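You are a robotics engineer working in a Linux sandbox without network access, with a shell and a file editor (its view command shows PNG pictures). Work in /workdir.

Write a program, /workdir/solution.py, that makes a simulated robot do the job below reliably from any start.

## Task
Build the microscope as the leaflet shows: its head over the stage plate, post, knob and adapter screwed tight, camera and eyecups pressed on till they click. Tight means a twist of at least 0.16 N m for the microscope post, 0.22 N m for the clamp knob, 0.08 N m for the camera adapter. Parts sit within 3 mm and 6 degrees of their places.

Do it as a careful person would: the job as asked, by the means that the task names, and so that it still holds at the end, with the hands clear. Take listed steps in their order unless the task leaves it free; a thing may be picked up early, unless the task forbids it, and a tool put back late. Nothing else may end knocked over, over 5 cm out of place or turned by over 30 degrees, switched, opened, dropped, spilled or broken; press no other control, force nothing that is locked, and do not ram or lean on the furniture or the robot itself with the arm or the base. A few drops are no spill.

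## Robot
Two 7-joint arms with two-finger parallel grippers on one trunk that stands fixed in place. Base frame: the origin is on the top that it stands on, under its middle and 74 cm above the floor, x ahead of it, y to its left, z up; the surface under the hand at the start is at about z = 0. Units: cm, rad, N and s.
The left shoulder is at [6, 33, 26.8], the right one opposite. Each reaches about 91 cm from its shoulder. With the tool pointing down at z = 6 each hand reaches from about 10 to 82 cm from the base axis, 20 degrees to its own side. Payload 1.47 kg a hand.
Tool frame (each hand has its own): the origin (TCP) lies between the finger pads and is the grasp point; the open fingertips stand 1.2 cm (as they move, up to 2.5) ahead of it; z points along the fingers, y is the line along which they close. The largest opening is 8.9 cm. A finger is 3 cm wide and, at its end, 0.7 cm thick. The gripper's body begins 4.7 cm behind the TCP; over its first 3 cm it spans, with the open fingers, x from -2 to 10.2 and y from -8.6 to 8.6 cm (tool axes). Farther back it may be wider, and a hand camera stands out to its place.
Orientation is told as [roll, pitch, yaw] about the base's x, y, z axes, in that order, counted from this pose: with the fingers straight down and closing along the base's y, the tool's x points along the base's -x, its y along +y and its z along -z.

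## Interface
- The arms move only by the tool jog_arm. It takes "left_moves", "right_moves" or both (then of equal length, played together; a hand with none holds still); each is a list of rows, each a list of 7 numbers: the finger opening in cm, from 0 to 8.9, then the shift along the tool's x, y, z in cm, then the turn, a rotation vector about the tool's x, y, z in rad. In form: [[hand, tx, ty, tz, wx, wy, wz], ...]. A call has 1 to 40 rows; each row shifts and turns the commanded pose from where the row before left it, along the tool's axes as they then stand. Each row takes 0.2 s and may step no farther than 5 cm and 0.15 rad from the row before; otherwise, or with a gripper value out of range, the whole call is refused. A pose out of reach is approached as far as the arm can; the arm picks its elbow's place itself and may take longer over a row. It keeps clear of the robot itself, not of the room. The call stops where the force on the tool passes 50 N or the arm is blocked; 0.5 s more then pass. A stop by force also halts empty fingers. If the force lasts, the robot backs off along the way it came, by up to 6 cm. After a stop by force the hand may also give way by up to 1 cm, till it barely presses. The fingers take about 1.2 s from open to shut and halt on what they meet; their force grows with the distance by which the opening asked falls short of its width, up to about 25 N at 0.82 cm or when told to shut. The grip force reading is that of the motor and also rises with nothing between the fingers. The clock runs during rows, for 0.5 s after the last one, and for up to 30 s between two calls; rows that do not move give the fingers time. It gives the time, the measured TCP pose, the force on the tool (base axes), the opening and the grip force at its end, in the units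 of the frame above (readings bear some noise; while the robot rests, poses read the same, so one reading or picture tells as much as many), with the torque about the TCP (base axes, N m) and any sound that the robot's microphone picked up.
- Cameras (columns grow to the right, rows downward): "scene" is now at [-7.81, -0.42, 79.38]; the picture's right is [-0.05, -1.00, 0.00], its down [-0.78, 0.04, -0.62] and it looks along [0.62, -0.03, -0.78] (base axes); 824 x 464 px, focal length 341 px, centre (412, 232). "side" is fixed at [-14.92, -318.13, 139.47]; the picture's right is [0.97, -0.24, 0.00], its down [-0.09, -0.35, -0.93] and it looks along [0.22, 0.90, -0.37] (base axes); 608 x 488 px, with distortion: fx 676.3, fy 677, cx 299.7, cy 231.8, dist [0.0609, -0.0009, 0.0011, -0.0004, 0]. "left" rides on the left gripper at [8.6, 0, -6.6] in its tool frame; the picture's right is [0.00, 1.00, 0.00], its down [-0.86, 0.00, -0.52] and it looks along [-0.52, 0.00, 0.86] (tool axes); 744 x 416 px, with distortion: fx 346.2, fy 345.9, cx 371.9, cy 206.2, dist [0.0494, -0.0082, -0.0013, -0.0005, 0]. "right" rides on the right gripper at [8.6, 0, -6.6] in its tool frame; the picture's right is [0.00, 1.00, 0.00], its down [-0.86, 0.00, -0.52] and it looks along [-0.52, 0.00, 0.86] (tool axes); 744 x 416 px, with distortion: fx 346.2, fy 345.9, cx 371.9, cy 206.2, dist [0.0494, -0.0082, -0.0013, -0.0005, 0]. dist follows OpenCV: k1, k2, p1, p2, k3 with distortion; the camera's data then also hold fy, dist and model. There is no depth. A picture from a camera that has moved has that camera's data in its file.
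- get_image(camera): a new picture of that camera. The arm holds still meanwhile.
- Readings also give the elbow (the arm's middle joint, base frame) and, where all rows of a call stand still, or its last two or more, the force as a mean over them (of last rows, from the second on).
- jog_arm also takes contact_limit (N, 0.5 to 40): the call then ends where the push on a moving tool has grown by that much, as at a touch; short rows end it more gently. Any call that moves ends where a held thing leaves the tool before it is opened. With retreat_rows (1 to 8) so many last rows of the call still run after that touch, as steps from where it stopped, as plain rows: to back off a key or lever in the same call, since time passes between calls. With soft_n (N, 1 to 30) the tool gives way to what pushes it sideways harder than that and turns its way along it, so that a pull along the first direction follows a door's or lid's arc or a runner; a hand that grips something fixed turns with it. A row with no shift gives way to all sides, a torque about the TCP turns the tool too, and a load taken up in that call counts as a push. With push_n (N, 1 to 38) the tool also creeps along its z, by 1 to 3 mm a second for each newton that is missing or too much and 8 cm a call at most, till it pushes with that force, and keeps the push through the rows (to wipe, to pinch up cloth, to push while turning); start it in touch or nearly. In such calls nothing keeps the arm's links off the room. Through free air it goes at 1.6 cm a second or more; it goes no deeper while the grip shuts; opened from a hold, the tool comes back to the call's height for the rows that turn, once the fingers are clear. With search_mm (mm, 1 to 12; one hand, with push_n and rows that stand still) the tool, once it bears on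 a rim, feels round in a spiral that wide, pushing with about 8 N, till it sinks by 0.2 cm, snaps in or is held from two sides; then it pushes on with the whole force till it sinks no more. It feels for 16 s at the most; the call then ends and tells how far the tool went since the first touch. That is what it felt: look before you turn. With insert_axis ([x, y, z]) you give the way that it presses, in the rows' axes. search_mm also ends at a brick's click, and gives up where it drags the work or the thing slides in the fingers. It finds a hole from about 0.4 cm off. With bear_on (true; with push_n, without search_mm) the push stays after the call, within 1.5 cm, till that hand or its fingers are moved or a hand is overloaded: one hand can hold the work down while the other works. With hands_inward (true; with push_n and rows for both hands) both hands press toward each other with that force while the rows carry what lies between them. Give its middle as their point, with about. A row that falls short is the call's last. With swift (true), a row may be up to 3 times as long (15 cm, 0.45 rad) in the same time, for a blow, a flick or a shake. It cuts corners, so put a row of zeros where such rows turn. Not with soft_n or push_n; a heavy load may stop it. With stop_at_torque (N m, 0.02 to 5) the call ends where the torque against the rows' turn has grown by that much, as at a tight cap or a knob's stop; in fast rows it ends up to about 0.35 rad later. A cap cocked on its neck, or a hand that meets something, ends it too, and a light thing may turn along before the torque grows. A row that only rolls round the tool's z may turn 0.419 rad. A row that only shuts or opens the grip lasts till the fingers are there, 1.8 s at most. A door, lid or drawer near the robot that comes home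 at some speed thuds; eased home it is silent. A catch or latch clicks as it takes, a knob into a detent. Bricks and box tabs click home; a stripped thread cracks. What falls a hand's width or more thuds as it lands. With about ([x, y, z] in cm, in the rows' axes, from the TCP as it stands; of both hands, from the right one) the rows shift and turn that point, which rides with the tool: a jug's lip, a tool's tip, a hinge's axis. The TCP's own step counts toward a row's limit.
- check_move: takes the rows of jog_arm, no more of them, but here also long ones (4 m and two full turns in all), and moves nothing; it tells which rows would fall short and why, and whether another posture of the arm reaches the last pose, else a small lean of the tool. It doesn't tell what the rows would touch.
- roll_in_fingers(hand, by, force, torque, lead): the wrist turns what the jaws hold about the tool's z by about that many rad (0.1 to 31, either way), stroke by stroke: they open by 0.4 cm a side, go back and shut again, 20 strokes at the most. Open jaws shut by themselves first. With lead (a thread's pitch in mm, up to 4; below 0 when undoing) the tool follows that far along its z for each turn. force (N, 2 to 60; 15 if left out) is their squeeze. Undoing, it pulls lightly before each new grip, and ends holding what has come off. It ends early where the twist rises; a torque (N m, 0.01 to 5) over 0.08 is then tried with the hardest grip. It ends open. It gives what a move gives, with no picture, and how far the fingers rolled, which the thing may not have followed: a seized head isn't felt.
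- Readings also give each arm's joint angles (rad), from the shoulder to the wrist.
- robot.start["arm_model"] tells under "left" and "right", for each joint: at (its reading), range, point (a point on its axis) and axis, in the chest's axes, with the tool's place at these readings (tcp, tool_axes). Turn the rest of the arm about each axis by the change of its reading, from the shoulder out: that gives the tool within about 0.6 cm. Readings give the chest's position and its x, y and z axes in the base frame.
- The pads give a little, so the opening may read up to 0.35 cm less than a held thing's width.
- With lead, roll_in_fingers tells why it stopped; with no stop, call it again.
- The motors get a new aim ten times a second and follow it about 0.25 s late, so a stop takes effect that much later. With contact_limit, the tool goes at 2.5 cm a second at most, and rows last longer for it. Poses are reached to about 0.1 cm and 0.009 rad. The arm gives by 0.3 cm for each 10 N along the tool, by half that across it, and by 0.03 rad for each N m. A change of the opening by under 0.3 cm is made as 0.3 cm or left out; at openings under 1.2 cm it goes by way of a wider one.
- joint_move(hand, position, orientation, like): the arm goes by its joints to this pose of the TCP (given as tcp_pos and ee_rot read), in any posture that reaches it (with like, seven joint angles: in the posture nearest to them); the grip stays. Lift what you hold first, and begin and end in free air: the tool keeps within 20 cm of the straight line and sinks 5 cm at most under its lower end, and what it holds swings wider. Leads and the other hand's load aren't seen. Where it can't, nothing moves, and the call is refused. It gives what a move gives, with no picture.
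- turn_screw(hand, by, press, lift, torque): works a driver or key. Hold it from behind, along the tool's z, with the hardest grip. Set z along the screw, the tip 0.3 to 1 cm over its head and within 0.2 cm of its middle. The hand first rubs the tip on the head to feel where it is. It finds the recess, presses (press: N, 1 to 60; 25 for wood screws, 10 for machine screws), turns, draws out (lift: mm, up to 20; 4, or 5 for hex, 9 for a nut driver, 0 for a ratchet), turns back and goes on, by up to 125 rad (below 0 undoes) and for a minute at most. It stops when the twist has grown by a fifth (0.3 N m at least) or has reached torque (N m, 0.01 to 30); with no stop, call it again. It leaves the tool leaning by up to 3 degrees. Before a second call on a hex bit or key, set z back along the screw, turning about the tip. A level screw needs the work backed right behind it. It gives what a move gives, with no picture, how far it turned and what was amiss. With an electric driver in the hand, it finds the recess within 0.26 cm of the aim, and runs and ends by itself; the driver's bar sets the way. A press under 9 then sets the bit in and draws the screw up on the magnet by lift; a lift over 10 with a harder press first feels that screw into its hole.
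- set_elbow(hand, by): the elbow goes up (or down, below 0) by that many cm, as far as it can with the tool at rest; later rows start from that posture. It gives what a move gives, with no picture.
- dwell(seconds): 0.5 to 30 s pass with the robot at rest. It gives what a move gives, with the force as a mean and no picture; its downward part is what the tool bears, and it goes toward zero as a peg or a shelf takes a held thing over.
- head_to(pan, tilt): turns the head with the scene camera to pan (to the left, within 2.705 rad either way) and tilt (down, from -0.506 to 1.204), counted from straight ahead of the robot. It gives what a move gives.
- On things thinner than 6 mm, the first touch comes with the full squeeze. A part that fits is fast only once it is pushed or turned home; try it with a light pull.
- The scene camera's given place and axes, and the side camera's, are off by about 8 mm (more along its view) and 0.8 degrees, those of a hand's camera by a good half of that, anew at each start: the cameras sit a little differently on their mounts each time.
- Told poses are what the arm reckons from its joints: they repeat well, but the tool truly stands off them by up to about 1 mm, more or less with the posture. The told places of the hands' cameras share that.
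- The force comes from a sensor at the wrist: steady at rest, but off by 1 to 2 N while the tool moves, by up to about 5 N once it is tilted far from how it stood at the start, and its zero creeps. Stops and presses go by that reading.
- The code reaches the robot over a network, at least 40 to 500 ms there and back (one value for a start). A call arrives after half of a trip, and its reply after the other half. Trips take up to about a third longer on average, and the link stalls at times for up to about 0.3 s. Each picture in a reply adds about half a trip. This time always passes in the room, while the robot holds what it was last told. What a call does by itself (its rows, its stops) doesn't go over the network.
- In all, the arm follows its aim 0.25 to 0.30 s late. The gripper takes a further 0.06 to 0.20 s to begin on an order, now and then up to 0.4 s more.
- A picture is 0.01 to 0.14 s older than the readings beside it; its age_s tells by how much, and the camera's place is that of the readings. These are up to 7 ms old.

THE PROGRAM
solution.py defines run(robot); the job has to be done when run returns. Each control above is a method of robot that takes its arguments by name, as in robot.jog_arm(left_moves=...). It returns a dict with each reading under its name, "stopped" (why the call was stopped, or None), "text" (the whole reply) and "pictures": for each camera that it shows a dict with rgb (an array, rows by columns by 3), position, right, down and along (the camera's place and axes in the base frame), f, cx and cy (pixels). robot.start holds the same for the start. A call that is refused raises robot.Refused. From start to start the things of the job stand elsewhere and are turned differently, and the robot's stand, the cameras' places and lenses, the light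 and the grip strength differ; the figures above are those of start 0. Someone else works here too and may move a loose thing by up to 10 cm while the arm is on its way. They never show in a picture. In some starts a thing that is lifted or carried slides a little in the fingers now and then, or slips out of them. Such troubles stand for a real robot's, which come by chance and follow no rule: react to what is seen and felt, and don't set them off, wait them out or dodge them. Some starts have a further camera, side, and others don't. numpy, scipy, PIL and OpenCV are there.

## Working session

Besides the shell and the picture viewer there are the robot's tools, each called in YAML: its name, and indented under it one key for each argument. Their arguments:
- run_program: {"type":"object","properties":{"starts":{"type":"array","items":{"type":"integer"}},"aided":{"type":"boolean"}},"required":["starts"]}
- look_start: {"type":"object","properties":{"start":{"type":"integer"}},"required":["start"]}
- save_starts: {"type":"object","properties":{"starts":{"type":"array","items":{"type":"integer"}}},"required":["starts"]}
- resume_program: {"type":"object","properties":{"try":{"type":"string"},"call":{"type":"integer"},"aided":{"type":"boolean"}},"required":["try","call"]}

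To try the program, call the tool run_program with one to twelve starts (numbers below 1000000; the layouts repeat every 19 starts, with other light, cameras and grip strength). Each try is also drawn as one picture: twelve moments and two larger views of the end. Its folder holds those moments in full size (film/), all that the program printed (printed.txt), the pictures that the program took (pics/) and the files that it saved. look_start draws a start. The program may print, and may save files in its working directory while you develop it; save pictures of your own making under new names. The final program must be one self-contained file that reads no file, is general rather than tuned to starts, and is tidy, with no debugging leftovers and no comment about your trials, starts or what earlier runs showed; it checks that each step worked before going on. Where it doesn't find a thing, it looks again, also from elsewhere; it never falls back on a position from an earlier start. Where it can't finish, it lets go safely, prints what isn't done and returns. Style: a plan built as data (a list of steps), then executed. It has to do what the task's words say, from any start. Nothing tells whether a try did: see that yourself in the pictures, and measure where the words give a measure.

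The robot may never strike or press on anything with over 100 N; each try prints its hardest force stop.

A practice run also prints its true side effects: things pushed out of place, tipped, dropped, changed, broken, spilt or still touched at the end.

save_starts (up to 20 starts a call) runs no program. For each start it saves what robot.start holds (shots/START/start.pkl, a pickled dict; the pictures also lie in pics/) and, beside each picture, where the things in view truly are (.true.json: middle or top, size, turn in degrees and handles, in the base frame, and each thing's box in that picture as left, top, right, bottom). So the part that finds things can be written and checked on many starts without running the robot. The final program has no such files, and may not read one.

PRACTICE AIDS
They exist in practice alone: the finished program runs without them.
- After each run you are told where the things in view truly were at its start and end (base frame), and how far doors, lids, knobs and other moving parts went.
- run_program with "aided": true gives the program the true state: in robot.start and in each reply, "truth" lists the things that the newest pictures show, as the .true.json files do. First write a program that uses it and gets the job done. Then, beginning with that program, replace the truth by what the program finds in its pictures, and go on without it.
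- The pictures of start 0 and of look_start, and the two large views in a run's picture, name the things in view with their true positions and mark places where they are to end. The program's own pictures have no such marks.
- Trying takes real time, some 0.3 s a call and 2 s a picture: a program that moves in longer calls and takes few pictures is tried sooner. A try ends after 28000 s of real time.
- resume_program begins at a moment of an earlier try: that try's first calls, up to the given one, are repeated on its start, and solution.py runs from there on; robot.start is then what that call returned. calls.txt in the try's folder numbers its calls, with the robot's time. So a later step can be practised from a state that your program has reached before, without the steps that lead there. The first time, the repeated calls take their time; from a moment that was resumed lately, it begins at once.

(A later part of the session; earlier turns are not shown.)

View /workdir/runs/065_start193/film.png

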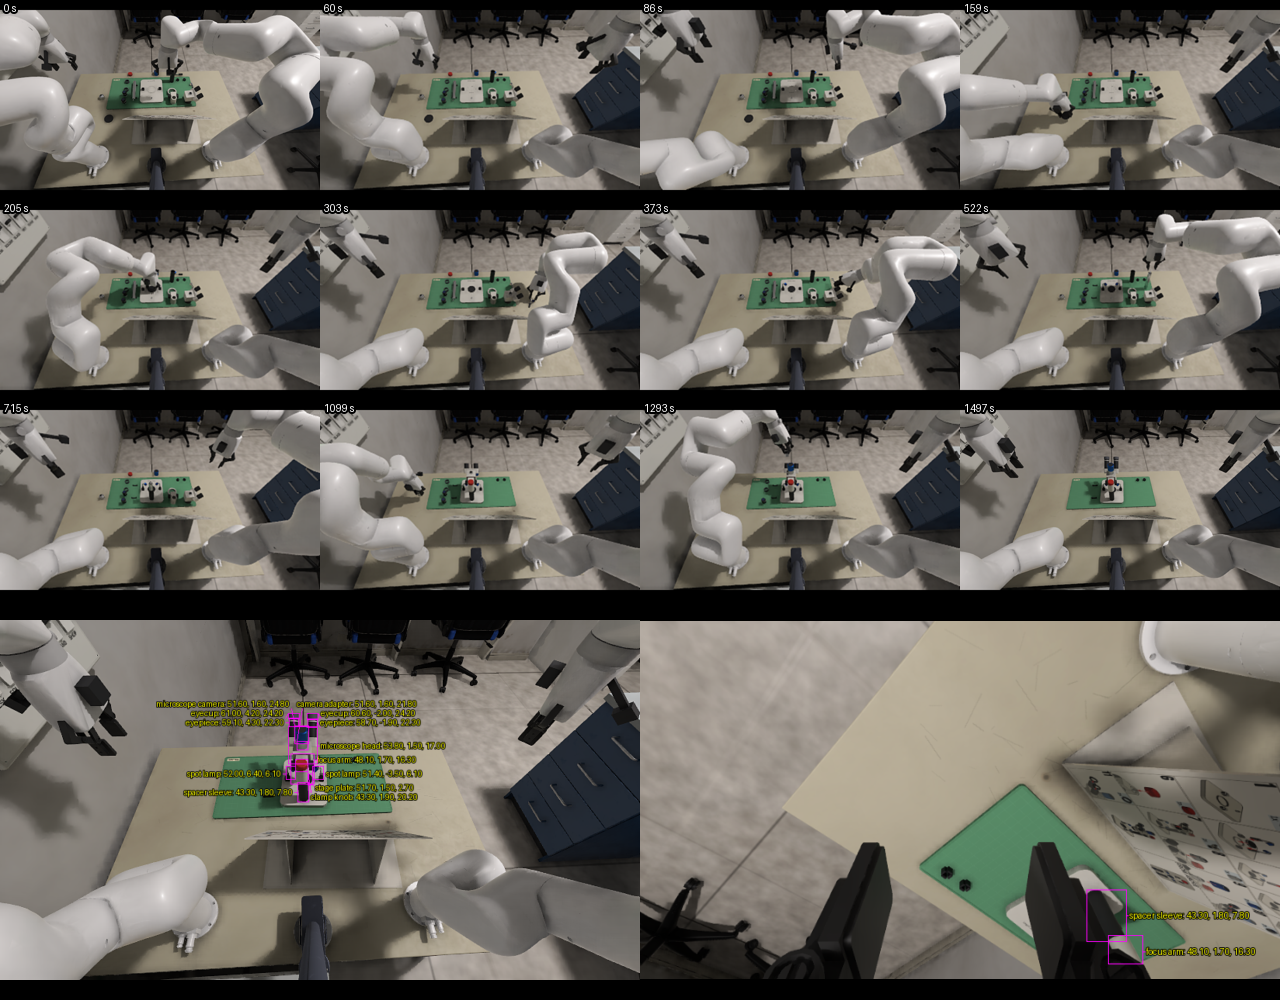

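```bash
cd /workdir; sed -n 45,100p runs/065_start189/calls.txt | cut -c1-150 | paste - - -
```

```text
45 82.5 s joint_move	46 84.0 s joint_move	47 85.5 s joint_move
48 86.9 s joint_move	49 86.9 s get_image	50 89.0 s joint_move
51 90.9 s joint_move	52 91.0 s get_image	53 93.1 s jog_arm
54 94.1 s joint_move	55 94.2 s get_image	56 96.6 s jog_arm
57 98.8 s jog_arm	58 98.9 s get_image	59 100.8 s jog_arm
60 103.4 s jog_arm	61 103.5 s get_image	62 105.9 s jog_arm
63 108.1 s joint_move	64 109.1 s joint_move	65 109.1 s get_image
66 111.7 s jog_arm	67 114.1 s jog_arm	68 115.3 s jog_arm
69 116.5 s jog_arm	70 118.3 s jog_arm	71 120.1 s joint_move
72 120.1 s get_image	73 122.5 s joint_move	74 122.5 s get_image
75 124.5 s joint_move	76 124.6 s get_image	77 126.8 s jog_arm
78 129.0 s jog_arm	79 129.1 s get_image	80 130.5 s jog_arm
81 133.1 s jog_arm	82 133.1 s get_image	83 135.0 s joint_move
84 136.6 s joint_move	85 136.7 s get_image	86 138.5 s jog_arm
87 138.5 s get_image	88 140.0 s jog_arm	89 141.5 s jog_arm
90 142.7 s jog_arm	91 150.5 s jog_arm	92 151.8 s jog_arm
93 153.7 s jog_arm	94 155.0 s joint_move	95 155.0 s get_image
96 157.5 s joint_move	97 157.6 s get_image	98 167.5 s joint_move
99 167.5 s get_image	100 169.6 s joint_move	
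```

```bash
cd /workdir && for s in 191 193 190; do echo $s; grep -n "roll_in" runs/065_start$s/calls.txt | cut -d: -f2 | awk '{printf "%s(%ss) ",$1,$2}'; echo; done; cat dev/m.py; ls runs/065_start191/pics | wc -l; ls runs/065_start191/pics | head -8; cat runs/065_start191/printed.txt
```

```text
191
421(856.3s) 521(1063.7s) 522(1129.5s) 523(1165.7s) 590(1313.0s) 
193
298(607.2s) 299(633.4s) 436(923.1s) 437(990.0s) 438(1026.6s) 500(1165.0s) 
190
272(539.8s) 273(561.9s) 419(878.0s) 420(944.3s) 421(980.4s) 486(1126.3s) 
import sys,glob,os,cv2,numpy as np
# usage: m.py RUNDIR first last [cols]: montage of the program's pictures
d=glob.glob('/workdir/runs/%03d_start%s'%(int(sys.argv[1].split('_')[0]),sys.argv[1].split('_')[1]))[0]
fs=sorted((f for f in glob.glob(d+'/pics/*.png') if not os.path.basename(f).startswith('000_')),key=lambda f:int(os.path.basename(f).split('_')[0]))
calls=[int(l.split()[0]) for l in open(d+'/calls.txt') if 'get_image' in l]
assert len(calls)==len(fs),(len(calls),len(fs))
a,b=int(sys.argv[2]),int(sys.argv[3]); cols=int(sys.argv[4]) if len(sys.argv)>4 else 4
w=1600//cols; h=w*416//744; ims=[]
for c,f in zip(calls,fs):
    if a<=c<=b:
        im=cv2.resize(cv2.imread(f),(w,h),interpolation=cv2.INTER_AREA); im=(255*(im/255.)**0.7).astype(np.uint8); cv2.putText(im,f'{c} {os.path.basename(f)}',(4,16),0,0.55,(0,255,255),2); ims.append(im)
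while len(ims)%cols: ims.append(np.zeros((h,w,3),np.uint8))
cv2.imwrite('/tmp/m.png',np.vstack([np.hstack(ims[i:i+cols]) for i in range(0,len(ims),cols)])); print(len(ims))
416
000_left.json
000_left.png
000_right.json
000_right.png
000_scene.json
000_scene.png
000_side.json
000_side.png
Setback with the post: the fingers missed the post.
Setback with the post: the fingers missed the post.
Setback with the post: the post does not go in.
The microscope is built.
```

```bash
cd /workdir && python3 dev/m.py 065_191 275 425 6
```

```text
36
```

View /tmp/m.png

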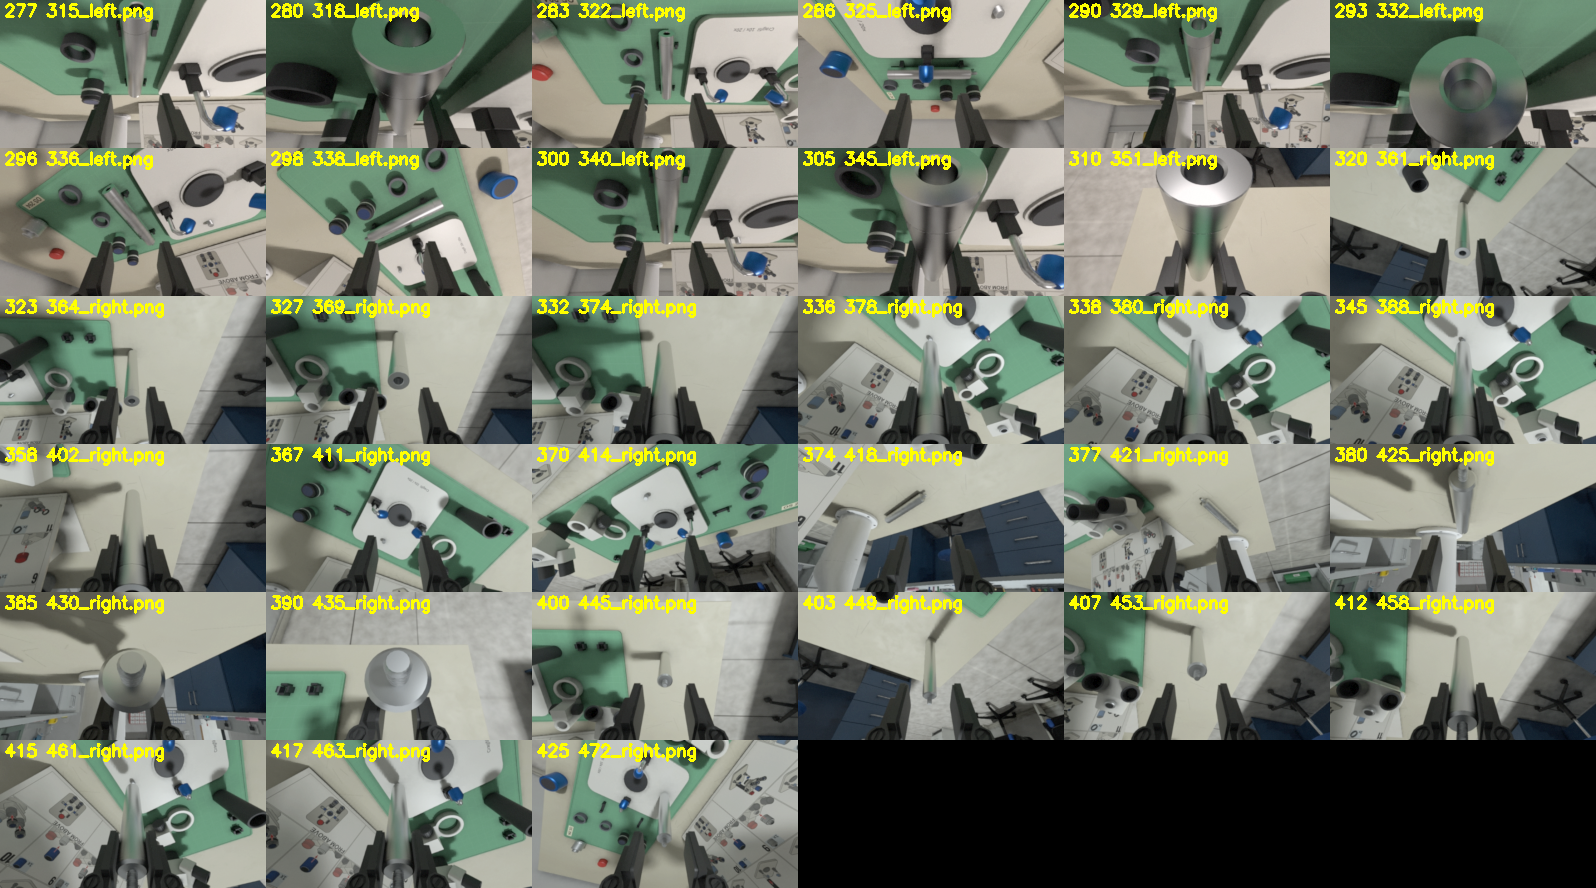

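```bash
cd /workdir && cat src/i_lookout.py
```

```text
# ---------------------------------------------------------------- looking

SEEKING_ORDER = ('head', 'focus arm', 'sleeve', 'post', 'camera', 'knob', 'stage plate', 'eyepiece', 'eyepiece',
                 'adapter', 'lamp', 'lamp', 'eyecup', 'eyecup')
# How far a built part, with all on it, may have moved since it was seen: along and about its own axes.
PLAY = {'base': (0.3, 0.3, 0.08, 0.005, 0.005, 0.03), 'focus arm': (0.06, 0.06, 0.04, 0.012, 0.012, 0.04),
        'head': (0.08, 0.08, 0.04, 0.012, 0.012, 0.08)}
# How a held part may have moved between the fingers, in the tool's axes.
SMALL_SLIDES = [np.eye(4), *(pose(s * 0.7 * axis) for s in (-1, 1) for axis in (X, Z)),
                *(turned(s * 0.15 * Y) for s in (-1, 1))]
LARGE_SLIDES = [*(pose((0.7 * x, 0, 0.7 * z)) for x in range(-3, 4) for z in range(5)),
                *(turned(s * angle * Y) for s in (-1, 1) for angle in (0.3, 0.45, 0.6, 0.8))]
# Each station of a sweep: x and y of its target on the mat, and the camera's distance, heading and dip.
FIRST_SWEEP = ((0, 24, 38, PI / 2, 1.3), (-12, 24, 36, PI, 1.2), (0, 26, 38, -PI / 2, 1.3), (10, 22, 34, 0, 1.15))
SECOND_SWEEP = ((-18, 8, 34, PI, 1.3), (-12, 32, 28, 2.4, 1.2), (8, 36, 28, 0.8, 1.2), (12, 10, 28, 0, 1.3))


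class Lookout:
    """Takes the hand cameras to where they see well, and keeps the bench's poses up to date."""

    def __init__(self, bench):
        self.bench = bench

    def look_along(self, hand, target, distance, heading, dip):
        """A view from about the given direction, or None."""
        changes = [(turn, -rise) for turn in (0, 0.3, -0.3, 0.6, -0.6) for rise in (0, 0.1, 0.2)]
        tools = [vantage(target, distance, heading + turn, dip + sink) for turn, sink in changes]
        index = self.bench.go_to_any(hand, tools, np.abs(changes) @ (6, 10))
        return None if index is None else hand.look()

    def look_at(self, hand, thing, earlier=(), distance=18.0):
        """A view of a thing from a free side, unlike the sides that the `earlier` eyes see it from."""
        middle, others = thing.middle(), self.bench.solids([thing])
        points = apply(thing.T, hull_points(thing.kind)[::9])
        distance += 0.5 * np.linalg.norm(np.ptp(points, axis=0))
        tools = [vantage(middle, distance + farther, heading, dip) for farther in (0, 7)
                 for heading in np.arange(12) * PI / 6 for dip in (0.6, 0.8, 1.0, 1.25)]
        costs = []
        for tool in tools:
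            eye = (tool @ CAMERA_MOUNT)[:3, 3]
            hidden = first_hit(others, eye, unit(points - eye))[0] < np.linalg.norm(points - eye, axis=1) - 0.5
            alike_view = sum(ramp(angle_between(eye - middle, other - middle), 0.9, 0.2) for other in earlier)
            costs.append(8 * hidden.mean() + 4 * alike_view + 0.2 * np.linalg.norm(eye - middle))
        if self.bench.go_to_any(hand, tools, np.array(costs)) is None:
            raise NoWay(f'the {hand.side} hand finds no view of the {thing.kind}')
        return hand.look()

    def look_twice(self, hand, thing):
        first = self.look_at(hand, thing)
        return [first, self.look_at(hand, thing, [first.eye])]

    def look_around(self, hand, target, distance):
        """Views of a place from above, from three sides; a far place is viewed from as near as the arm gets."""
        self.bench.give_way_to(hand)
        out = (target - hand.arm.points[1]) * (1, 1, 0)
        target = target - unit(out) * max(np.linalg.norm(out) - 60, 0)
        views = [self.look_along(hand, target, distance, heading * hand.outward, 1.3)
                 for heading in (-PI / 2, PI, PI / 2)]
        return [view for view in views if view]

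    def sweep(self, hand, stations=FIRST_SWEEP):
        """Views of the hand's half of the bench."""
        side, mat = hand.outward, self.bench.one('mat').T
        views = [self.look_along(hand, apply(mat, (x, side * y + 2, 0)), distance, side * heading, dip)
                 for x, y, distance, heading, dip in stations]
        return [view for view in views if view]

    def sweep_all(self, first, stations):
        views = []
        for hand in (first, self.bench.other(first)):
            self.bench.give_way_to(hand)
            views += self.sweep(hand, stations)
        return views

    def assume_base(self, base, berth=6.0):
        """Lays the bench out around the base; the parts, and the easel give or take `berth`, are not yet seen."""
        bench = self.bench
        base = pose((*base[:2, 3], MAT_TOP), spin(Z * yaw_of(base)))
        mat = shifted(base, -Z * MAT_TOP)
        bench.set_room(pose(mat[:3, 3]))
        bench.built['base'] = Thing('base', base, True)
        bench.things = [Thing('mat', mat), bench.built['base']]
        bench.unseen = [block('white', (-27, 24), (-42, 48), (0, 13), T=pose(mat[:3, 3])),
                        *(s.moved(pose((x, y, 0))) for x in (17.5, mat[0, 3] - 25) for y in (-berth, berth)
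                          for s in MODELS['leaflet'])]

    def seek_base_from_above(self, picture):
        scene = View(picture)
        scene.set_white(white_of([scene]))
        self.assume_base(pose(seek_base([scene], (25, -45), (80, 45), 0.5)[1][:3, 3]))

    def park_both(self):
        """Takes the hands up and aside; for an arm that stands within the easel's berth, the berth is narrowed."""
        bench, base = self.bench, self.bench.one('base').T
        for hand in bench.hands:
            for berth in (6, 4, 2, 0):
                self.assume_base(base, berth)
                with suppress(NoWay):
                    bench.park(hand)
                    break
        self.assume_base(base)

    def calibrate_on_base(self, hand):
        """Views of the base on which the hand's camera has been calibrated, and the base's pose in them."""
        bench = self.bench
        for distance in (28, 34, 25):
            base = bench.one('base').T
            views = self.look_around(hand, apply(base, 1.3 * Z), distance)
            base, strength = calibrate(hand, views, base) if len(views) > 1 else (base, 0.0)
            note('calibrated', hand.side, len(views), base[:2, 3], yaw_of(base), strength)
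            if strength > 0.4:
                return views, base
            hand.mount = np.eye(4)
            bench.park(hand)
            self.seek_base_from_above(hand.call('get_image', camera='scene')['pictures']['scene'])
        raise Trouble('the base is not to be seen')

    def find_things(self, views):
        """The things that the views show, and whether all of them are seen well enough."""
        bench, mat = self.bench, self.bench.one('mat').T
        chart = Chart(views, mat[:2, 3] + (-30, -42), mat[:2, 3] + (25, 50), 0.25, bench.ground)
        found = [find_leaflet(views, mat)]
        known = [bench.one('base'), Thing('fixtures', mat), Thing('leaflet', found[0][1])]
        for kind in SEEKING_ORDER:
            found.append(find_part(bench, chart, kind, known, enough=SEEN))
            known.append(Thing(kind, found[-1][1]))
            note('found', kind, known[-1].T[:3, 3], found[-1][0])
        return known[1:], min(strength for strength, _ in found) >= SEEN + 0.05

    def survey(self, picture):
        """Finds the base, calibrates both hand cameras on it, and finds the leaflet and the parts."""
        bench, views, bases = self.bench, [], []
        self.seek_base_from_above(picture)
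        self.park_both()
        for hand in bench.hands:
            base_views, base = self.calibrate_on_base(hand)
            bases.append(base)
            hand.bias = (bases[0] - base)[:3, 3]
            for view in base_views:
                view.shift(hand.bias)
            self.assume_base(bases[0])
            views += base_views + self.sweep(hand)
        things, sure = self.find_things(views)
        if not sure:
            things, _ = self.find_things(views + self.sweep_all(hand, SECOND_SWEEP))
        bench.things, bench.unseen = bench.things + things, []

    def refit(self, thing, views):
        """Corrects a part's pose by close views; returns how well it is seen."""
        others = self.bench.solids([thing])
        if thing.sunk:
            play = (0.08, 0.005, 0.005) if thing.built else (0.5, 0.1, 0.1)
            freedom = freedom_on_ground(thing.kind, thing.T, 0.3, *play)
            T, strength = fit(views, MODELS[thing.kind], thing.T, freedom, others, (8, 4, 2))
        else:
            T, strength = max((fit_loose(views, thing.kind, start, others, shift=0.4)
                               for start in leanings(self.bench, thing.kind, thing.T)), key=lambda f: f[1])
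        note('refit', thing.kind, (T - thing.T)[:3, 3], 'up', T[2, :3], strength)
        if strength >= SEEN:
            thing.T = T
        return strength

    def is_gone(self, thing, view):
        """Whether a view that should show a part shows that it is no longer in its place."""
        others = self.bench.solids([thing])
        if hidden_share(view, thing, others) > 0.6:
            return False
        shifts = thing.T[:3, :3].T @ swing(Z, thing.middle() - view.eye) * (0.3, 0.3, 0.03)
        T, strength = fit([view], MODELS[thing.kind], thing.T, np.vstack([shifts, np.zeros((3, 3))]), others)
        note('there', thing.kind, (T - thing.T)[:3, 3], strength)
        return strength < 0.15 or gap(T, thing.T)[0] > 0.45

    def seek_near(self, thing, views, reach, middle=None):
        """How well a part is seen at its likeliest place within `reach` of where it was, and its pose there."""
        bench, middle = self.bench, thing.middle()[:2] if middle is None else middle
        known = [other for other in bench.things if other is not thing and other.kind != 'mat'] + thing.mirages
        chart = Chart(views, middle - reach, middle + reach, 0.25, bench.ground, bench.solids([thing]))
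        strength, T = find_part(bench, chart, thing.kind, known, thing.upset)
        note('seek', thing.kind, None if T is None else T[:3, 2:].T, strength)
        return strength, T

    def has_fallen_in(self, hand, thing, step):
        """Whether a part that has left the fingers over the seat of a step now sits in it or leans in its mouth."""
        bench, was = self.bench, thing.T
        seat = bench.seat_of(step)
        over = inverse(seat) @ was
        if thing.kind != step.kind or np.linalg.norm(over[:2, 3]) > 2.5:
            return False
        as_held = turned(Z * yaw_of(over))
        thing.T, thing.sunk = seat @ pose(step.catch * Z) @ as_held, step.depth
        with bench.missing(thing):
            views = self.look_twice(hand, thing)
        leaning = [seat @ pose((step.depth - 0.3) * Z, spin(spin(Z * k * PI / 4) @ X * lean)) @ as_held
                   for k in range(8) for lean in (0.2, 0.45) if step.depth < 5]
        fits = [fit_loose(views, thing.kind, start, bench.solids([thing]), shift=0.3) for start in (thing.T, *leaning)]
        worth = [strength - 0.1 * (index > 0) for index, (_, strength) in enumerate(fits)]
        note('fallen in', thing.kind, (inverse(seat) @ fits[np.argmax(worth)][0])[:3, 2:].T, worth[0], max(worth))
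        thing.T, thing.sunk = (fits[np.argmax(worth)][0], step.depth) if max(worth) >= WELL_SEEN else (was, 0.0)
        return thing.sunk > 0

    def find_again(self, thing, hand):
        """Looks for a part that has moved or fallen: first around where it was, then twice over the whole bench."""
        bench, target, was = self.bench, np.r_[thing.middle()[:2], 1.0], thing.T
        with bench.missing(thing):
            thing.T = pose(target * (1, 1, 0)) @ all_rests(thing.kind)[0]
            try:
                views = self.look_around(hand, target, 34)
                strength, T = self.seek_near(thing, views, 17) if views else (0.0, None)
                for stations, enough in ((FIRST_SWEEP, WELL_SEEN + 0.1), (SECOND_SWEEP, WELL_SEEN)):
                    if strength < enough:
                        views += self.sweep_all(hand, stations)
                        strength, T = self.seek_near(thing, views, 48, bench.one('mat').T[:2, 3])
            finally:
                thing.T = was if thing.sunk else thing.T
        if strength < SEEN:
            thing.missed = []
            raise Lost(f'the {thing.kind} is not to be found')
        thing.T, thing.sunk = T, 0.0

    def weigh_rival(self, hand, thing, strength):
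        """Seeks a faintly seen part elsewhere too, and takes that for it which looks more like it from close by."""
        bench, rival = self.bench, Thing(thing.kind, thing.T)
        bench.things.append(rival)
        thing.proven = True
        with suppress(Trouble):
            self.find_again(rival, hand)
            bench.give_way_to(bench.hand_near(rival))
            thing.proven = self.refit(rival, self.look_twice(bench.hand_near(rival), rival)) < strength + 0.08
        bench.things.remove(rival)
        if not thing.proven:
            thing.T, thing.failed, thing.missed = rival.T, [], []
            raise Trouble(f'the {thing.kind} lies elsewhere')

    def examine(self, hand, thing):
        """Finds a loose part's exact pose from two close views, and returns them."""
        if any(gap(thing.T, mirage.T)[0] < 2.5 for mirage in thing.mirages):
            self.find_again(thing, hand)
        for _ in range(2):
            self.bench.give_way_to(hand)
            views = self.look_twice(hand, thing)
            strength, enough = self.refit(thing, views), PLAINLY_SEEN if thing.upset else WELL_SEEN
            if strength < enough and not thing.sunk:
                other_strength, T = self.seek_near(thing, views, 13)
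                if other_strength > max(strength + 0.05, SEEN):
                    thing.T = T
                    strength = self.refit(thing, views)
            if SEEN <= strength < enough and not thing.proven:
                self.weigh_rival(hand, thing, strength)
            if strength >= SEEN:
                thing.T = right_end_up(thing, views, self.bench.solids([thing]))
                return views
            self.find_again(thing, hand)
        raise Trouble(f'the {thing.kind} is not seen clearly')

    def refit_microscope(self, views, place):
        """Corrects the poses of all that is built, as they show around a place; returns how well they are seen."""
        bench = self.bench
        names = [name for name in PLAY if name in bench.built]
        groups, play = [bench.riders(name) for name in names], np.array([PLAY[name] for name in names])
        groups = [[thing for thing in group if thing not in upper] for group, upper in zip(groups, [*groups[1:], []])]
        frames = [pose(place), *(group[0].T for group in groups[1:])]
        bodies = [([s.moved(inverse(frame)) for thing in group for s in thing.solids()], bench.solids(group))
                  for frame, group in zip(frames, groups)]

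        def poses(values):
            chain, move = [], np.eye(4)
            for frame, change in zip(frames, values.reshape(-1, 6) * play):
                chain.append(move @ nudged(frame, change))
                move = chain[-1] @ inverse(frame)
            return chain

        values, strength = fit_linked(views, bodies, poses, play.size, (14, 8, 4, 2))
        note('microscope', values.reshape(-1, 6) * play * (1, 1, 1, 57.3, 57.3, 57.3), strength)
        if strength >= SEEN:
            found = poses(values)
            level = pose(found[0][:3, 3], spin(Z * yaw_of(found[0]))) @ inverse(found[0])
            for group, frame, T in zip(groups, frames, found):
                for thing in group:
                    thing.T = level @ T @ inverse(frame) @ thing.T
        return strength

    def review(self, hand, thing):
        """Views of a part on the microscope, by which all that is built has been placed anew, even if it was moved."""
        bench, base = self.bench, self.bench.built['base'].T
        views = self.look_twice(hand, thing)
        if self.refit_microscope(views, thing.middle()) < WELL_SEEN:
            views += self.look_around(hand, base[:3, 3], 42)
            found = seek_base(views, base[:2, 3] - 25, base[:2, 3] + 25, 0.3)[1]
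            for rider in bench.riders('base'):
                rider.T = found @ inverse(base) @ rider.T
            self.refit_microscope(views, found[:3, 3])
        return views

    def sight_seat(self, step, view, held):
        """The pose of a seat as a close view shows it: by the built solids around its mouth, then by its host."""
        bench, seat = self.bench, self.bench.seat_of(step)
        T = mouth = pose(apply(seat, step.depth * Z))
        for things, slack in ((list(bench.built.values()), 0.3), ([bench.built[step.host]], 0.1)):
            solids = [s.moved(inverse(mouth)) for thing in things for s in thing.solids()
                      if s.distance(mouth[:3, 3]) < 10]
            others, freedom = [*bench.solids(things), *held.solids()], np.diag([slack, slack, 0.08, 0, 0, 0])[:, :3]
            found, strength = fit([view], solids, T, freedom, others, (8, 4, 2) if slack > 0.1 else (3, 2))
            if strength < WELL_SEEN and slack > 0.1:
                found, strength = max((fit([view], solids, shifted(T, 0.5 * np.array(by)), freedom, others, (8, 4, 2))
                                       for by in (0 * X, X, -X, Y, -Y)), key=lambda f: f[1])
            note('sight', (found - mouth)[:3, 3], strength)
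            T = found if strength >= SEEN else T
        return T @ inverse(mouth) @ seat

    def refit_load(self, hand, view):
        """Corrects how the held part sits in the fingers, where it may have slid or tipped; False if it isn't seen.

        One view tells distance poorly, so a small change along the line of sight is not believed.
        """
        thing, grip = hand.load, hand.grip
        if thing.kind in GIVE and hand.width < hand.load_width - 0.3:  # squashed out of shape
            return True
        at, axes = grip[:3, 3], grip[:3, :3].T
        shifts = [np.r_[axis * size, 0, 0, 0] for axis, size in zip(axes, (0.3, 0.05, 0.3))]
        turns = [np.r_[np.cross(at, axis), axis] * size for axis, size in zip(axes, (0.01, 0.06, 0.01))]
        pinched = min(MODELS[thing.kind], key=lambda s: s.distance(apply(grip, (fingertip(hand.width) - 1) * Z)))
        if pinched.corner == pinched.half[0] and thing.kind not in ROUND:  # a round piece may roll between the pads
            turns.append(0.08 * np.r_[np.cross(pinched.T[:3, 3], pinched.T[:3, 2]), pinched.T[:3, 2]])
        was, freedom = view.tool @ inverse(grip), np.transpose(shifts + turns)
        T, strength = fit([view], MODELS[thing.kind], was, freedom, (), (4, 3, 2))
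        for slides in (SMALL_SLIDES, LARGE_SLIDES):
            fits = [fit([view], MODELS[thing.kind], view.tool @ slide @ inverse(grip), freedom, (), (12, 6, 3, 2))
                    for slide in slides]
            note('load fits', strength, np.sort([f[1] for f in fits])[::-1][:5])
            better = [f for f in fits if f[1] > max(strength + 0.1, 0.27)]
            T, strength = max([(T, strength), *better], key=lambda f: f[1])
            if strength >= WELL_SEEN:
                break
        moved, sight = apply(T, at) - apply(was, at), unit(apply(was, at) - view.eye)
        T = shifted(T, -sight * (moved @ sight) * ramp(np.linalg.norm(moved), 0.45, 0.25))
        note('load', thing.kind, (inverse(view.tool) @ T @ grip)[:3, 3], spin_vector((inverse(view.tool) @ T @ grip)[:3, :3]), 'sight', moved @ sight, strength)
        if strength >= SEEN:
            hand.grip = inverse(T) @ view.tool
        return strength >= SEEN or thing.kind in GIVE

    def seat_error(self, step, thing, views):
        """Fits a part at its seat; returns how well it is seen there, and its shift and turn from the seat."""
        bench = self.bench
        seat, others = bench.seat_of(step), bench.solids([thing])
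        freedom = freedom_on_ground(thing.kind, seat, 0.3, 0.3, 0.05, 0.1)
        T, strength = fit(views, MODELS[thing.kind], seat, freedom, others)
        error = inverse(seat) @ T
        note('seated', step.name, error[:3, 3], spin_vector(error[:3, :3]) * 57.3, strength)
        return strength, error[:3, 3], spin_vector(error[:3, :3])
```

```bash
cd /workdir && cat src/f_survey.py; cat src/b_parts.py
```

```text
# ---------------------------------------------------------------- finding things

MAT_COLOUR = np.array([0.425, 0.68, 0.535])
SEEN, WELL_SEEN, PLAINLY_SEEN = 0.2, 0.32, 0.52


def white_of(views):
    """How a camera reads white, judged by the green mat, since white itself may be overexposed."""
    rgb = np.vstack([view.raw[::2, ::2].reshape(-1, 3) for view in views]).astype(float)
    green = (rgb[:, 1] > 1.25 * rgb[:, 0]) & (rgb[:, 1] > 1.08 * rgb[:, 2]) & (rgb[:, 1] > 30)
    return np.percentile(rgb[green], 80, axis=0) / MAT_COLOUR if green.sum() > 200 else np.percentile(rgb, 90, axis=0)


def seek_base(views, low, high, cell):
    """The rough pose of the white base on its green mat, with a score."""
    pattern = [block('green', (-14, 14), (-16, 16), (0, MAT_TOP)), *Thing('base', pose(Z * MAT_TOP)).solids()]
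    score, T = Chart(views, low, high, cell).seek(pattern, np.arange(-0.3, 0.31, 0.05), 1)[0]
    return score, shifted(T, Z * MAT_TOP)


def calibrate(hand, views, base):
    """Finds how the hand's camera really sits, and the base's pose, from views of the base."""
    hand.white = white_of(views)
    for view in views:
        view.set_white(hand.white)
    base = seek_base(views, base[:2, 3] - 20, base[:2, 3] + 20, 0.3)[1]
    prior = np.array([0.4, 0.4, 0.4, 0.01, 0.01, 0.01, 1, 1, 0.05, 1e-3, 1e-3, 0.03])
    values, strength = np.zeros(12), 0.0
    for reach in (14, 9, 5, 3, 2):
        outlines = outlines_of(views, MODELS['base'], nudged(base, values[6:]))
        for outline in outlines:
            outline.search(nudged(base, values[6:]), reach)

        def slips(guess):
            return [o.slip(nudged(base, guess[6:]), nudged(o.view.told, guess[:6])) for o in outlines]

        values = settle(outlines, slips, max(0.7, reach / 2), prior / 2, values)
        strength = support(outlines, slips(values))
        hand.mount = nudged(np.eye(4), values[:6])
        for view in views:
            view.set_mount(hand.mount)
    return nudged(base, values[6:]), strength


def resting(kind, axes):
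    """The pose at the origin in which a model that is turned by `axes` stands on z = 0."""
    points = hull_points(kind) @ np.transpose(axes)
    return pose(-np.r_[(points.min(0) + points.max(0))[:2] / 2, points[:, 2].min()], axes)


def usual_rests(kind):
    """How a part lies when it is laid out."""
    if kind == 'lamp':
        return [resting(kind, spin(X * s * PI / 2 - s * X * 0.04)) for s in (-1, 1)]
    if kind == 'post':
        return [shifted(resting(kind, spin(Y * PI / 2)), Z * 0.45)]
    return [resting(kind, np.eye(3))]


@cache
def all_rests(kind):
    """How a part may lie after a fall: on any face of its hull that has the centre of mass over it."""
    volumes = [s.half[2] * (np.prod(s.half[:2]) - np.prod(s.half[:2] - s.wall) * bool(s.wall)) for s in MODELS[kind]]
    faces = -ConvexHull(hull_points(kind) - np.average([s.T[:3, 3] for s in MODELS[kind]], 0, volumes)).equations
    faces = faces[np.argsort(faces[:, 3])]
    ups, heights, found = faces[:, :3], faces[:, 3], []
    for up in ups[(heights[:, None] * ups @ ups.T <= heights + 1e-4).all(1)]:
        up = np.array([-math.hypot(*up[:2]), 0, up[2]]) if kind in ROUND else up
        if all(up @ other < 0.95 for other in found) and (up[2] > -0.99 or kind not in (*ENDS_ALIKE, 'lamp', 'post')):
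            found.append(up)
    return [resting(kind, swing(up, Z)) for up in found]


def useful_rests(thing):
    """How a part may be put down, the best for a new grip first: upright, or for a lamp on its side. Last, as it is."""
    best = Y * math.copysign(1, thing.T[2, 1]) if thing.kind == 'lamp' else Z
    return [*sorted(all_rests(thing.kind), key=lambda rest: -rest[2, :3] @ best), resting(thing.kind, thing.T[:3, :3])]


def freedom_on_ground(kind, T, shift, lift, tilt, turn):
    """The motions of a part at rest that a fit may use, as columns in the part's own axes."""
    back, middle = T[:3, :3].T, Thing(kind, np.eye(4)).middle()
    columns = [np.r_[back @ v, 0, 0, 0] for v in (X * shift, Y * shift, Z * lift)]
    for v in (X * tilt, Y * tilt, Z * turn):
        about = back @ v * ((1, 1, 0) if kind in ROUND else 1)
        columns.append(np.r_[np.cross(middle, about), about])
    return np.transpose(columns)


def fit_loose(views, kind, T, others, reaches=(8, 4, 2), shift=0.6):
    return fit(views, MODELS[kind], T, freedom_on_ground(kind, T, shift, 0.25, 0.1, 0.2), others, reaches)


def leanings(bench, kind, T):
    """The pose T of a part and, if it is a small one over a step in the ground, that pose tipped down the step."""
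    points = apply(T, hull_points(kind))
    heights = bench.ground(points[:, :2] + np.array([(0.6, 0.6), (-0.6, -0.6)])[:, None]).mean(0)
    uphill, middle, poses = unit(np.r_[(heights - heights.mean()) @ points[:, :2], 0]), pose(points.mean(0)), [T]
    for lean in (0.15, 0.3) if np.ptp(heights) and np.ptp(points[:, :2], axis=0).max() < 8 else ():
        leaning = middle @ turned(np.cross(uphill, Z) * lean) @ inverse(middle) @ T
        corners = apply(leaning, hull_points(kind))
        poses.append(shifted(leaning, Z * (bench.ground(corners[:, :2]) - corners[:, 2]).max()))
    return poses


@cache
def skin(kind):
    """Points spread over a model's surface, with their outward normals and their colours."""
    def distances(points):
        return np.array([s.distance(points) for s in MODELS[kind]])

    corners = hull_points(kind)
    points = np.random.default_rng(0).uniform(corners.min(0) - 0.5, corners.max(0) + 0.5, (20000, 3))
    points = points[np.abs(distances(points).min(0) - 0.25) < 0.1][:160]
    apart = distances(points)
    normals = unit(np.stack([distances(points + 0.01 * axis).min(0) - apart.min(0) for axis in (X, Y, Z)], -1))
    colours = np.array([COLOURS.index(s.colour) for s in MODELS[kind]])[apart.argmin(0)]
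    return points - normals * apart.min(0)[:, None], normals, colours


def likeness(view, shares, kind, poses):
    """For each pose, how well a picture shows a part's colours on it and lacks them just outside its outline."""
    points, normals, colours = skin(kind)
    eyes = np.einsum('nij,ni->nj', poses[:, :3, :3], view.eye - poses[:, :3, 3])
    facing, score = unit(eyes) @ normals.T, 0.0
    for out, weights, gain in ((-0.1, ramp(facing, 0, 0.5), 1.0), (0.35, ramp(np.abs(facing), 0.4, 0.1), -0.5)):
        pixels = np.clip(view.project(carried(points + out * normals, poses)), 0, view.size - 1).astype(int)
        weights = weights / np.sqrt(np.bincount(colours)[colours])
        shown = shares[colours, pixels[..., 1], pixels[..., 0]]
        score = score + gain * (weights * shown).sum(1) / (weights.sum(1) + 0.1)
    return score


def tumbled_poses(bench, shares, kind, place):
    """Some unlike poses around a place in which a part, leaning in any way, matches its colours in some views.

    `shares` maps each view to its colours. A swarm of poses is shaken less and less, and each time those that match
    best and lie lowest are kept.
    """
    rng, middle = np.random.default_rng(0), Thing(kind, np.eye(4)).middle()
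    rests = np.array(all_rests(kind))[rng.integers(len(all_rests(kind)), size=1200), :3, :3]
    axes, at = spin(np.outer(rng.uniform(-PI, PI, len(rests)), Z)) @ rests, np.tile(place * (1, 1, 0), (len(rests), 1))
    for shake in (1.0, 0.8, 0.6, 0.45, 0.3, 0.2, 0.12, 0.08):
        axes = spin(rng.normal(0, 0.35 * shake, at.shape)) @ axes
        at = at + rng.normal(0, shake, at.shape) * (1.2, 1.2, 0.8)
        poses = np.tile(np.eye(4), (len(at), 1, 1))
        poses[:, :3, :3], poses[:, :3, 3] = axes, at - axes @ middle
        points = carried(skin(kind)[0][:60], poses)
        rise = np.maximum((bench.ground(points[..., :2]) - points[..., 2]).max(1) - 0.15, 0)
        at[:, 2], poses[:, 2, 3] = at[:, 2] + rise, poses[:, 2, 3] + rise
        match = np.mean([likeness(view, share, kind, poses) for view, share in shares.items()], 0)
        order = np.argsort(0.035 * at[:, 2] - match)
        marks = (axes[:, :, 2] if kind in ROUND else axes.reshape(-1, 9))[order[:300]]
        rivals = np.tril(np.linalg.norm(marks[:, None] - marks, axis=-1) < 0.6, -1).sum(1)
        kept = np.repeat(order[:300][rivals < 8][:50], 10)
        axes, at = axes[kept], at[kept]
    return poses[order[:300][rivals == 0][:4]]


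def shows_mark(view, kind, T, others):
    """1 where a view shows the dark hole under a knob or the grey disc on a camera at pose T, -1 where it lacks."""
    end = T if kind == 'knob' else T @ pose(3.8 * Z, spin(X * PI))
    sight = end[:3, 3] - view.eye
    if unit(sight) @ end[:3, 2] < 0.3 or first_hit(others, view.eye, unit(sight)[None])[0] < np.linalg.norm(sight):
        return 0
    rings = view.project(apply(end, [[spin(Z * k * PI / 4) @ X * radius for k in range(8)] for radius in (0.15, 1.15)]))
    middle, face = view.read(view.rgb, rings)[..., 0].mean(1)
    marked = middle < 0.55 * face if kind == 'knob' else view.read(view.colour[BLUE], rings[1]).mean() < 0.5
    return 1 if marked else -1


def right_end_up(thing, views, others):
    """A part's pose, or that pose turned end for end if the part is round and the views show it so."""
    kind, body = thing.kind, max(MODELS[thing.kind], key=lambda s: s.half.prod()).T
    poses = [thing.T, thing.T @ body @ turned(X * PI) @ inverse(body)]
    if kind in ENDS_ALIKE:
        return max(poses, key=lambda T: T[2, 2])
    if kind in ('knob', 'camera') and (thing.upset or thing.T[2, 2] < 0.95):
        return max(poses, key=lambda T: sum(shows_mark(view, kind, T, others) for view in views) + 0.5 * T[2, 2])
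    if kind not in ROUND or thing.T[2, 2] > 0.95:
        return thing.T
    fits = [fit_loose(views, kind, T, others) for T in poses]
    worth = [strength * sum(likeness(view, view.colour, kind, T[None])[0] for view in views) for T, strength in fits]
    return fits[1][0] if worth[1] > 1.05 * worth[0] else thing.T


def overlap(a, b):
    """How deep two things reach into each other, narrow hollows counted as filled."""
    return max(-clearance([s.filled() for s in two.solids()], carried(model_balls(one.kind), one.T[None]),
                          model_balls(one.kind)[:, 3])[0] for one, two in ((a, b), (b, a)))


def hidden_share(view, thing, others=()):
    """How much of a thing lies outside a view or behind the fingers or other solids."""
    points = apply(thing.T, hull_points(thing.kind)[::5])
    depth = first_hit([*view.screens, *others], view.eye, unit(points - view.eye))[0]
    return np.mean(~view.inside(view.project(points), 10) | (depth < np.linalg.norm(points - view.eye, axis=1) - 0.5))


def best_views(views, thing, others, count=3):
    """The views that show a thing nearest and most fully."""
    return sorted(views, key=lambda view: np.linalg.norm(thing.middle() - view.eye)
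                  * (1 + 4 * hidden_share(view, thing, others)))[:count]


def seek_part(bench, chart, kind, known, fallen):
    """How well a part is seen at its likeliest place that no known thing takes up, and its fitted pose there.

    It lies as it was laid out, unless it has `fallen`.
    """
    found, count = [], 6 if fallen else 4
    for rest in usual_rests(kind) + all_rests(kind) * fallen:
        solids = [s.moved(rest) for s in MODELS[kind]]
        upright = kind in ROUND and abs(rest[2, 2]) > 0.9
        for score, T in chart.seek(solids, [0.0] if upright else np.arange(36) * PI / 18, 3 * count):
            found.append((score, Thing(kind, T @ rest)))
    found.sort(key=lambda f: -f[0])
    others = [s for thing in known for s in thing.solids()]

    def is_free(thing, depth=0.8, among=known):
        return all(overlap(thing, other) < depth for other in among)

    def try_out(score, views, start, reaches=(6, 3, 2)):
        T, strength = fit_loose(views, kind, start, others, reaches)
        strength *= ramp(np.mean([hidden_share(view, Thing(kind, T), others) for view in views]), 0.8, 0.35)
        if is_free(Thing(kind, T), among=[o for o in known if o.built or o.kind == kind or strength < WELL_SEEN]):
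            fitted.append((strength * max(score, 0) ** 0.5 * (1.15 if T[2, 2] > 0.95 else 1), strength, T))

    likeliest = list(islice((f for f in found if is_free(f[1])), count))
    fitted = [(0.0, 0.0, (likeliest or found)[0][1].T)]
    for score, thing in likeliest:
        for start in leanings(bench, kind, thing.T):
            try_out(score, best_views(chart.views, thing, others), start)
    places = []
    for score, thing in found:
        if not fallen or len(places) == 4 or max(fitted, key=lambda f: f[0])[1] > PLAINLY_SEEN:
            break
        if all(np.linalg.norm(thing.middle() - place) > 3 for place in places) and is_free(thing, 2.0):
            places.append(thing.middle())
            views = best_views(chart.views, thing, others)
            for start in tumbled_poses(bench, {view: chart.colours[view] for view in views}, kind, thing.middle()):
                try_out(score, views, start, (8, 6, 4, 3, 2))
    return max(fitted, key=lambda f: f[0])[1:]


def find_part(bench, chart, kind, known, upset=False, enough=WELL_SEEN):
    """Seeks a part as it was laid out, and in any pose if it isn't seen well enough so or is known to be upset."""
    laid = (-1.0, None) if upset else seek_part(bench, chart, kind, known, False)
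    if laid[0] >= (WELL_SEEN + 0.1 if kind == 'lamp' else enough):
        return laid
    fallen = seek_part(bench, chart, kind, known, True)
    return fallen if fallen[0] > laid[0] + 0.08 else laid


def find_leaflet(views, mat):
    """How well the easel is seen at its likeliest place behind the mat, and its pose there."""
    chart = Chart(views, (5, -55), (mat[0, 3] - 5, 50), 0.6)
    behind = chart.grid[..., 0] < mat[0, 3] - 23.5
    fits = [fit(views, MODELS['leaflet'], T, freedom_on_ground('leaflet', T, 3, 0.01, 0.001, 0.1), (), (20, 10, 5, 2))
            for _, T in chart.seek(MODELS['leaflet'], np.arange(-0.5, 0.51, 0.035), 4, 3, behind)]
    return max(fits, key=lambda f: f[1])[::-1]

# ---------------------------------------------------------------- the kit

MAT_TOP, MAT_HALF = 0.7, np.array([14.5, 32.0])
GRAZE = 0.12  # the mat counts as this much thinner, so that fingertips may come down on it
BASE_TOP, STUD_X, STAGE_X, SOCKET_Y = 1.6, -7.8, 0.6, 6.4
BRIDGE = pose((3.37, 0, 7.36), spin(Y * PI / 4))
TUBE_Y, TUBE_END = 3.1, 4.87
HOLDERS = ((10.6, -21.5), (10.6, -26.8))
EASEL_FACE = pose((9.2, 0, 0), spin(-Y * 0.47))


def socket(x, y, z):
    return [block('black', (x - a, x + a), (y - b, y + b), (z, z + 1.4)) for a, b in ((0.75, 1.02), (1.02, 0.75))]


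# Each model stands on its own z = 0, the way up that it has in the finished microscope.
MODELS = {
    'mat': [block('green', (-14.5, 14.5), (-32, 32), (0, MAT_TOP - GRAZE), 1.0)],
    'fixtures': [*(s for x, y in HOLDERS for s in socket(x, y, MAT_TOP)),
                 *(block('black', (x - 0.45, x + 0.45), (11.3, 15.0), (MAT_TOP, 1.15)) for x in (-6.0, 6.1)),
                 *(block('black', (x - 0.45, x + 0.45), (y, y + 0.5), (MAT_TOP, 1.9))
                   for x in (-6.0, 6.1) for y in (11.3, 14.5))],
    'leaflet': [block('white', (-0.2, 0), (-21, 21), (0, 29.7), T=EASEL_FACE)],
    'base': [block('white', (-11, 11), (-8.5, 8.5), (0, BASE_TOP), 2.25),
             rod('metal', (STUD_X, 0, BASE_TOP), (STUD_X, 0, BASE_TOP + 1.15), 0.45),
             rod('white', (STAGE_X, 0, BASE_TOP), (STAGE_X, 0, BASE_TOP + 0.3), 3.45, 3.05),
             *socket(STAGE_X, SOCKET_Y, BASE_TOP), *socket(STAGE_X, -SOCKET_Y, BASE_TOP)],
    'stage plate': [rod('black', 0, 0.8, 2.9)],
    'lamp': [block('black', (-0.585, 0.585), (-0.585, 0.585), (0, 3.4)),
             *bend('metal', (0, 3.4, 0.31), (0, 5.9, 0.31), (0.24, 6.6, 0.31), (0.62, 7.15, 0.31), (1.28, 7.09, 0.31)),
             *bend('blue', (1.18, 7.2, 0.51), (1.49, 6.81, 0.88), (2.42, 5.67, 0.88))],
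    'post': [rod('metal', 0, 16.65, 1.245), rod('metal', 16.65, 18.05, 0.35), rod('black', -0.01, 0, 0.5)],
    'sleeve': [rod('black', 0, 11.0, 1.67, 1.33)],
    'focus arm': [rod('white', 0, 6.0, 1.97, 1.34), block('white', (1.6, 4.88), (-1.9, 1.9), (0, 6.0)),
                  *(rod('black', (3.25, s * 2.2, 3.3), (3.25, s * 3.63, 3.3), 1.6) for s in (-1, 1)),
                  rod('white', (8.42, 0, 0), (8.42, 0, 1.8), 3.39, 2.68)],
    'knob': [rod('red', 0, 1.82, 1.78)],
    'head': [rod('black', 0, 4.0, 2.51), block('white', (-3.4, 3.4), (-2.9, 2.9), (4.0, 8.8), 0.5),
             rod('metal', 8.8, 9.6, 1.08), rod('black', 9.6, 9.61, 0.78),
             block('white', (-1.8, 1.8), (-4.8, 4.8), (-1.5, 1.5), 0.8, T=BRIDGE),
             *(rod('black', *apply(BRIDGE, [(0, y, 1.5), (0, y, TUBE_END)]), 1.52, 1.18) for y in (-TUBE_Y, TUBE_Y))],
    'adapter': [rod('metal', 0, 2.9, 1.7), rod('metal', 2.9, 3.78, 0.92), rod('black', 3.78, 3.79, 0.69)],
    'camera': [rod('blue', 0, 3.68, 1.97), rod('black', 3.68, 3.8, 1.49)],
    'eyepiece': [rod('metal', 0, 1.8, 1.1), rod('black', 1.8, 3.35, 1.54), rod('white', 3.35, 3.7, 1.54),
                 rod('black', 3.7, 4.37, 1.54), rod('black', 4.37, 4.99, 1.24), rod('blue', 4.99, 5.0, 1.0)],
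    'eyecup': [rod('slate', 0, 1.48, 1.72, 1.33)],
}
ROUND = {'stage plate', 'post', 'sleeve', 'knob', 'adapter', 'camera', 'eyepiece', 'eyecup'}
ENDS_ALIKE = {'stage plate', 'sleeve', 'eyecup'}


@cache
def hull_points(kind):
    """The corners of a model's solids."""
    return np.vstack([apply(s.T, rim) for s in MODELS[kind] for rim in s.rims()])


@dataclass(eq=False)
class Thing:
    """A thing on the bench with its pose, as last seen.

    `sunk` is how far it must be drawn along its axis to be free, `rolled` how far it has been screwed on;
    `failed` lists the hands and grips that failed on it, `missed` the poses at which the fingers closed on nothing,
    `stops` those at which it has been put down, and `dropped` tells whether it has ever left the fingers.
    It is `proven` once it has been held, or nothing on the bench looks more like it.
    """
    kind: str
    T: np.ndarray
    built: bool = False
    sunk: float = 0.0
    rolled: float = 0.0
    failed: list = field(default_factory=list)
    missed: list = field(default_factory=list)
    stops: list = field(default_factory=list)
    dropped: bool = False
    proven: bool = False

    @property
    def upset(self):
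        """Whether it may lie in any way, and no longer as it was laid out."""
        return self.dropped or len(self.failed) > 1

    @property
    def doubted(self):
        """Whether a picture that fails to show it is reason to break off; after some failures, touch decides."""
        return not self.built and len(self.failed) < 3

    @property
    def mirages(self):
        """Where it seemed to lie after a fall, though the fingers closed on nothing there more than once."""
        return [Thing(self.kind, T) for T in self.missed
                if self.dropped and sum(gap(T, other)[0] < 2.5 for other in self.missed) > 1]

    def solids(self):
        return [s.moved(self.T) for s in MODELS[self.kind]]

    def middle(self):
        points = hull_points(self.kind)
        return apply(self.T, (points.min(0) + points.max(0)) / 2)
```

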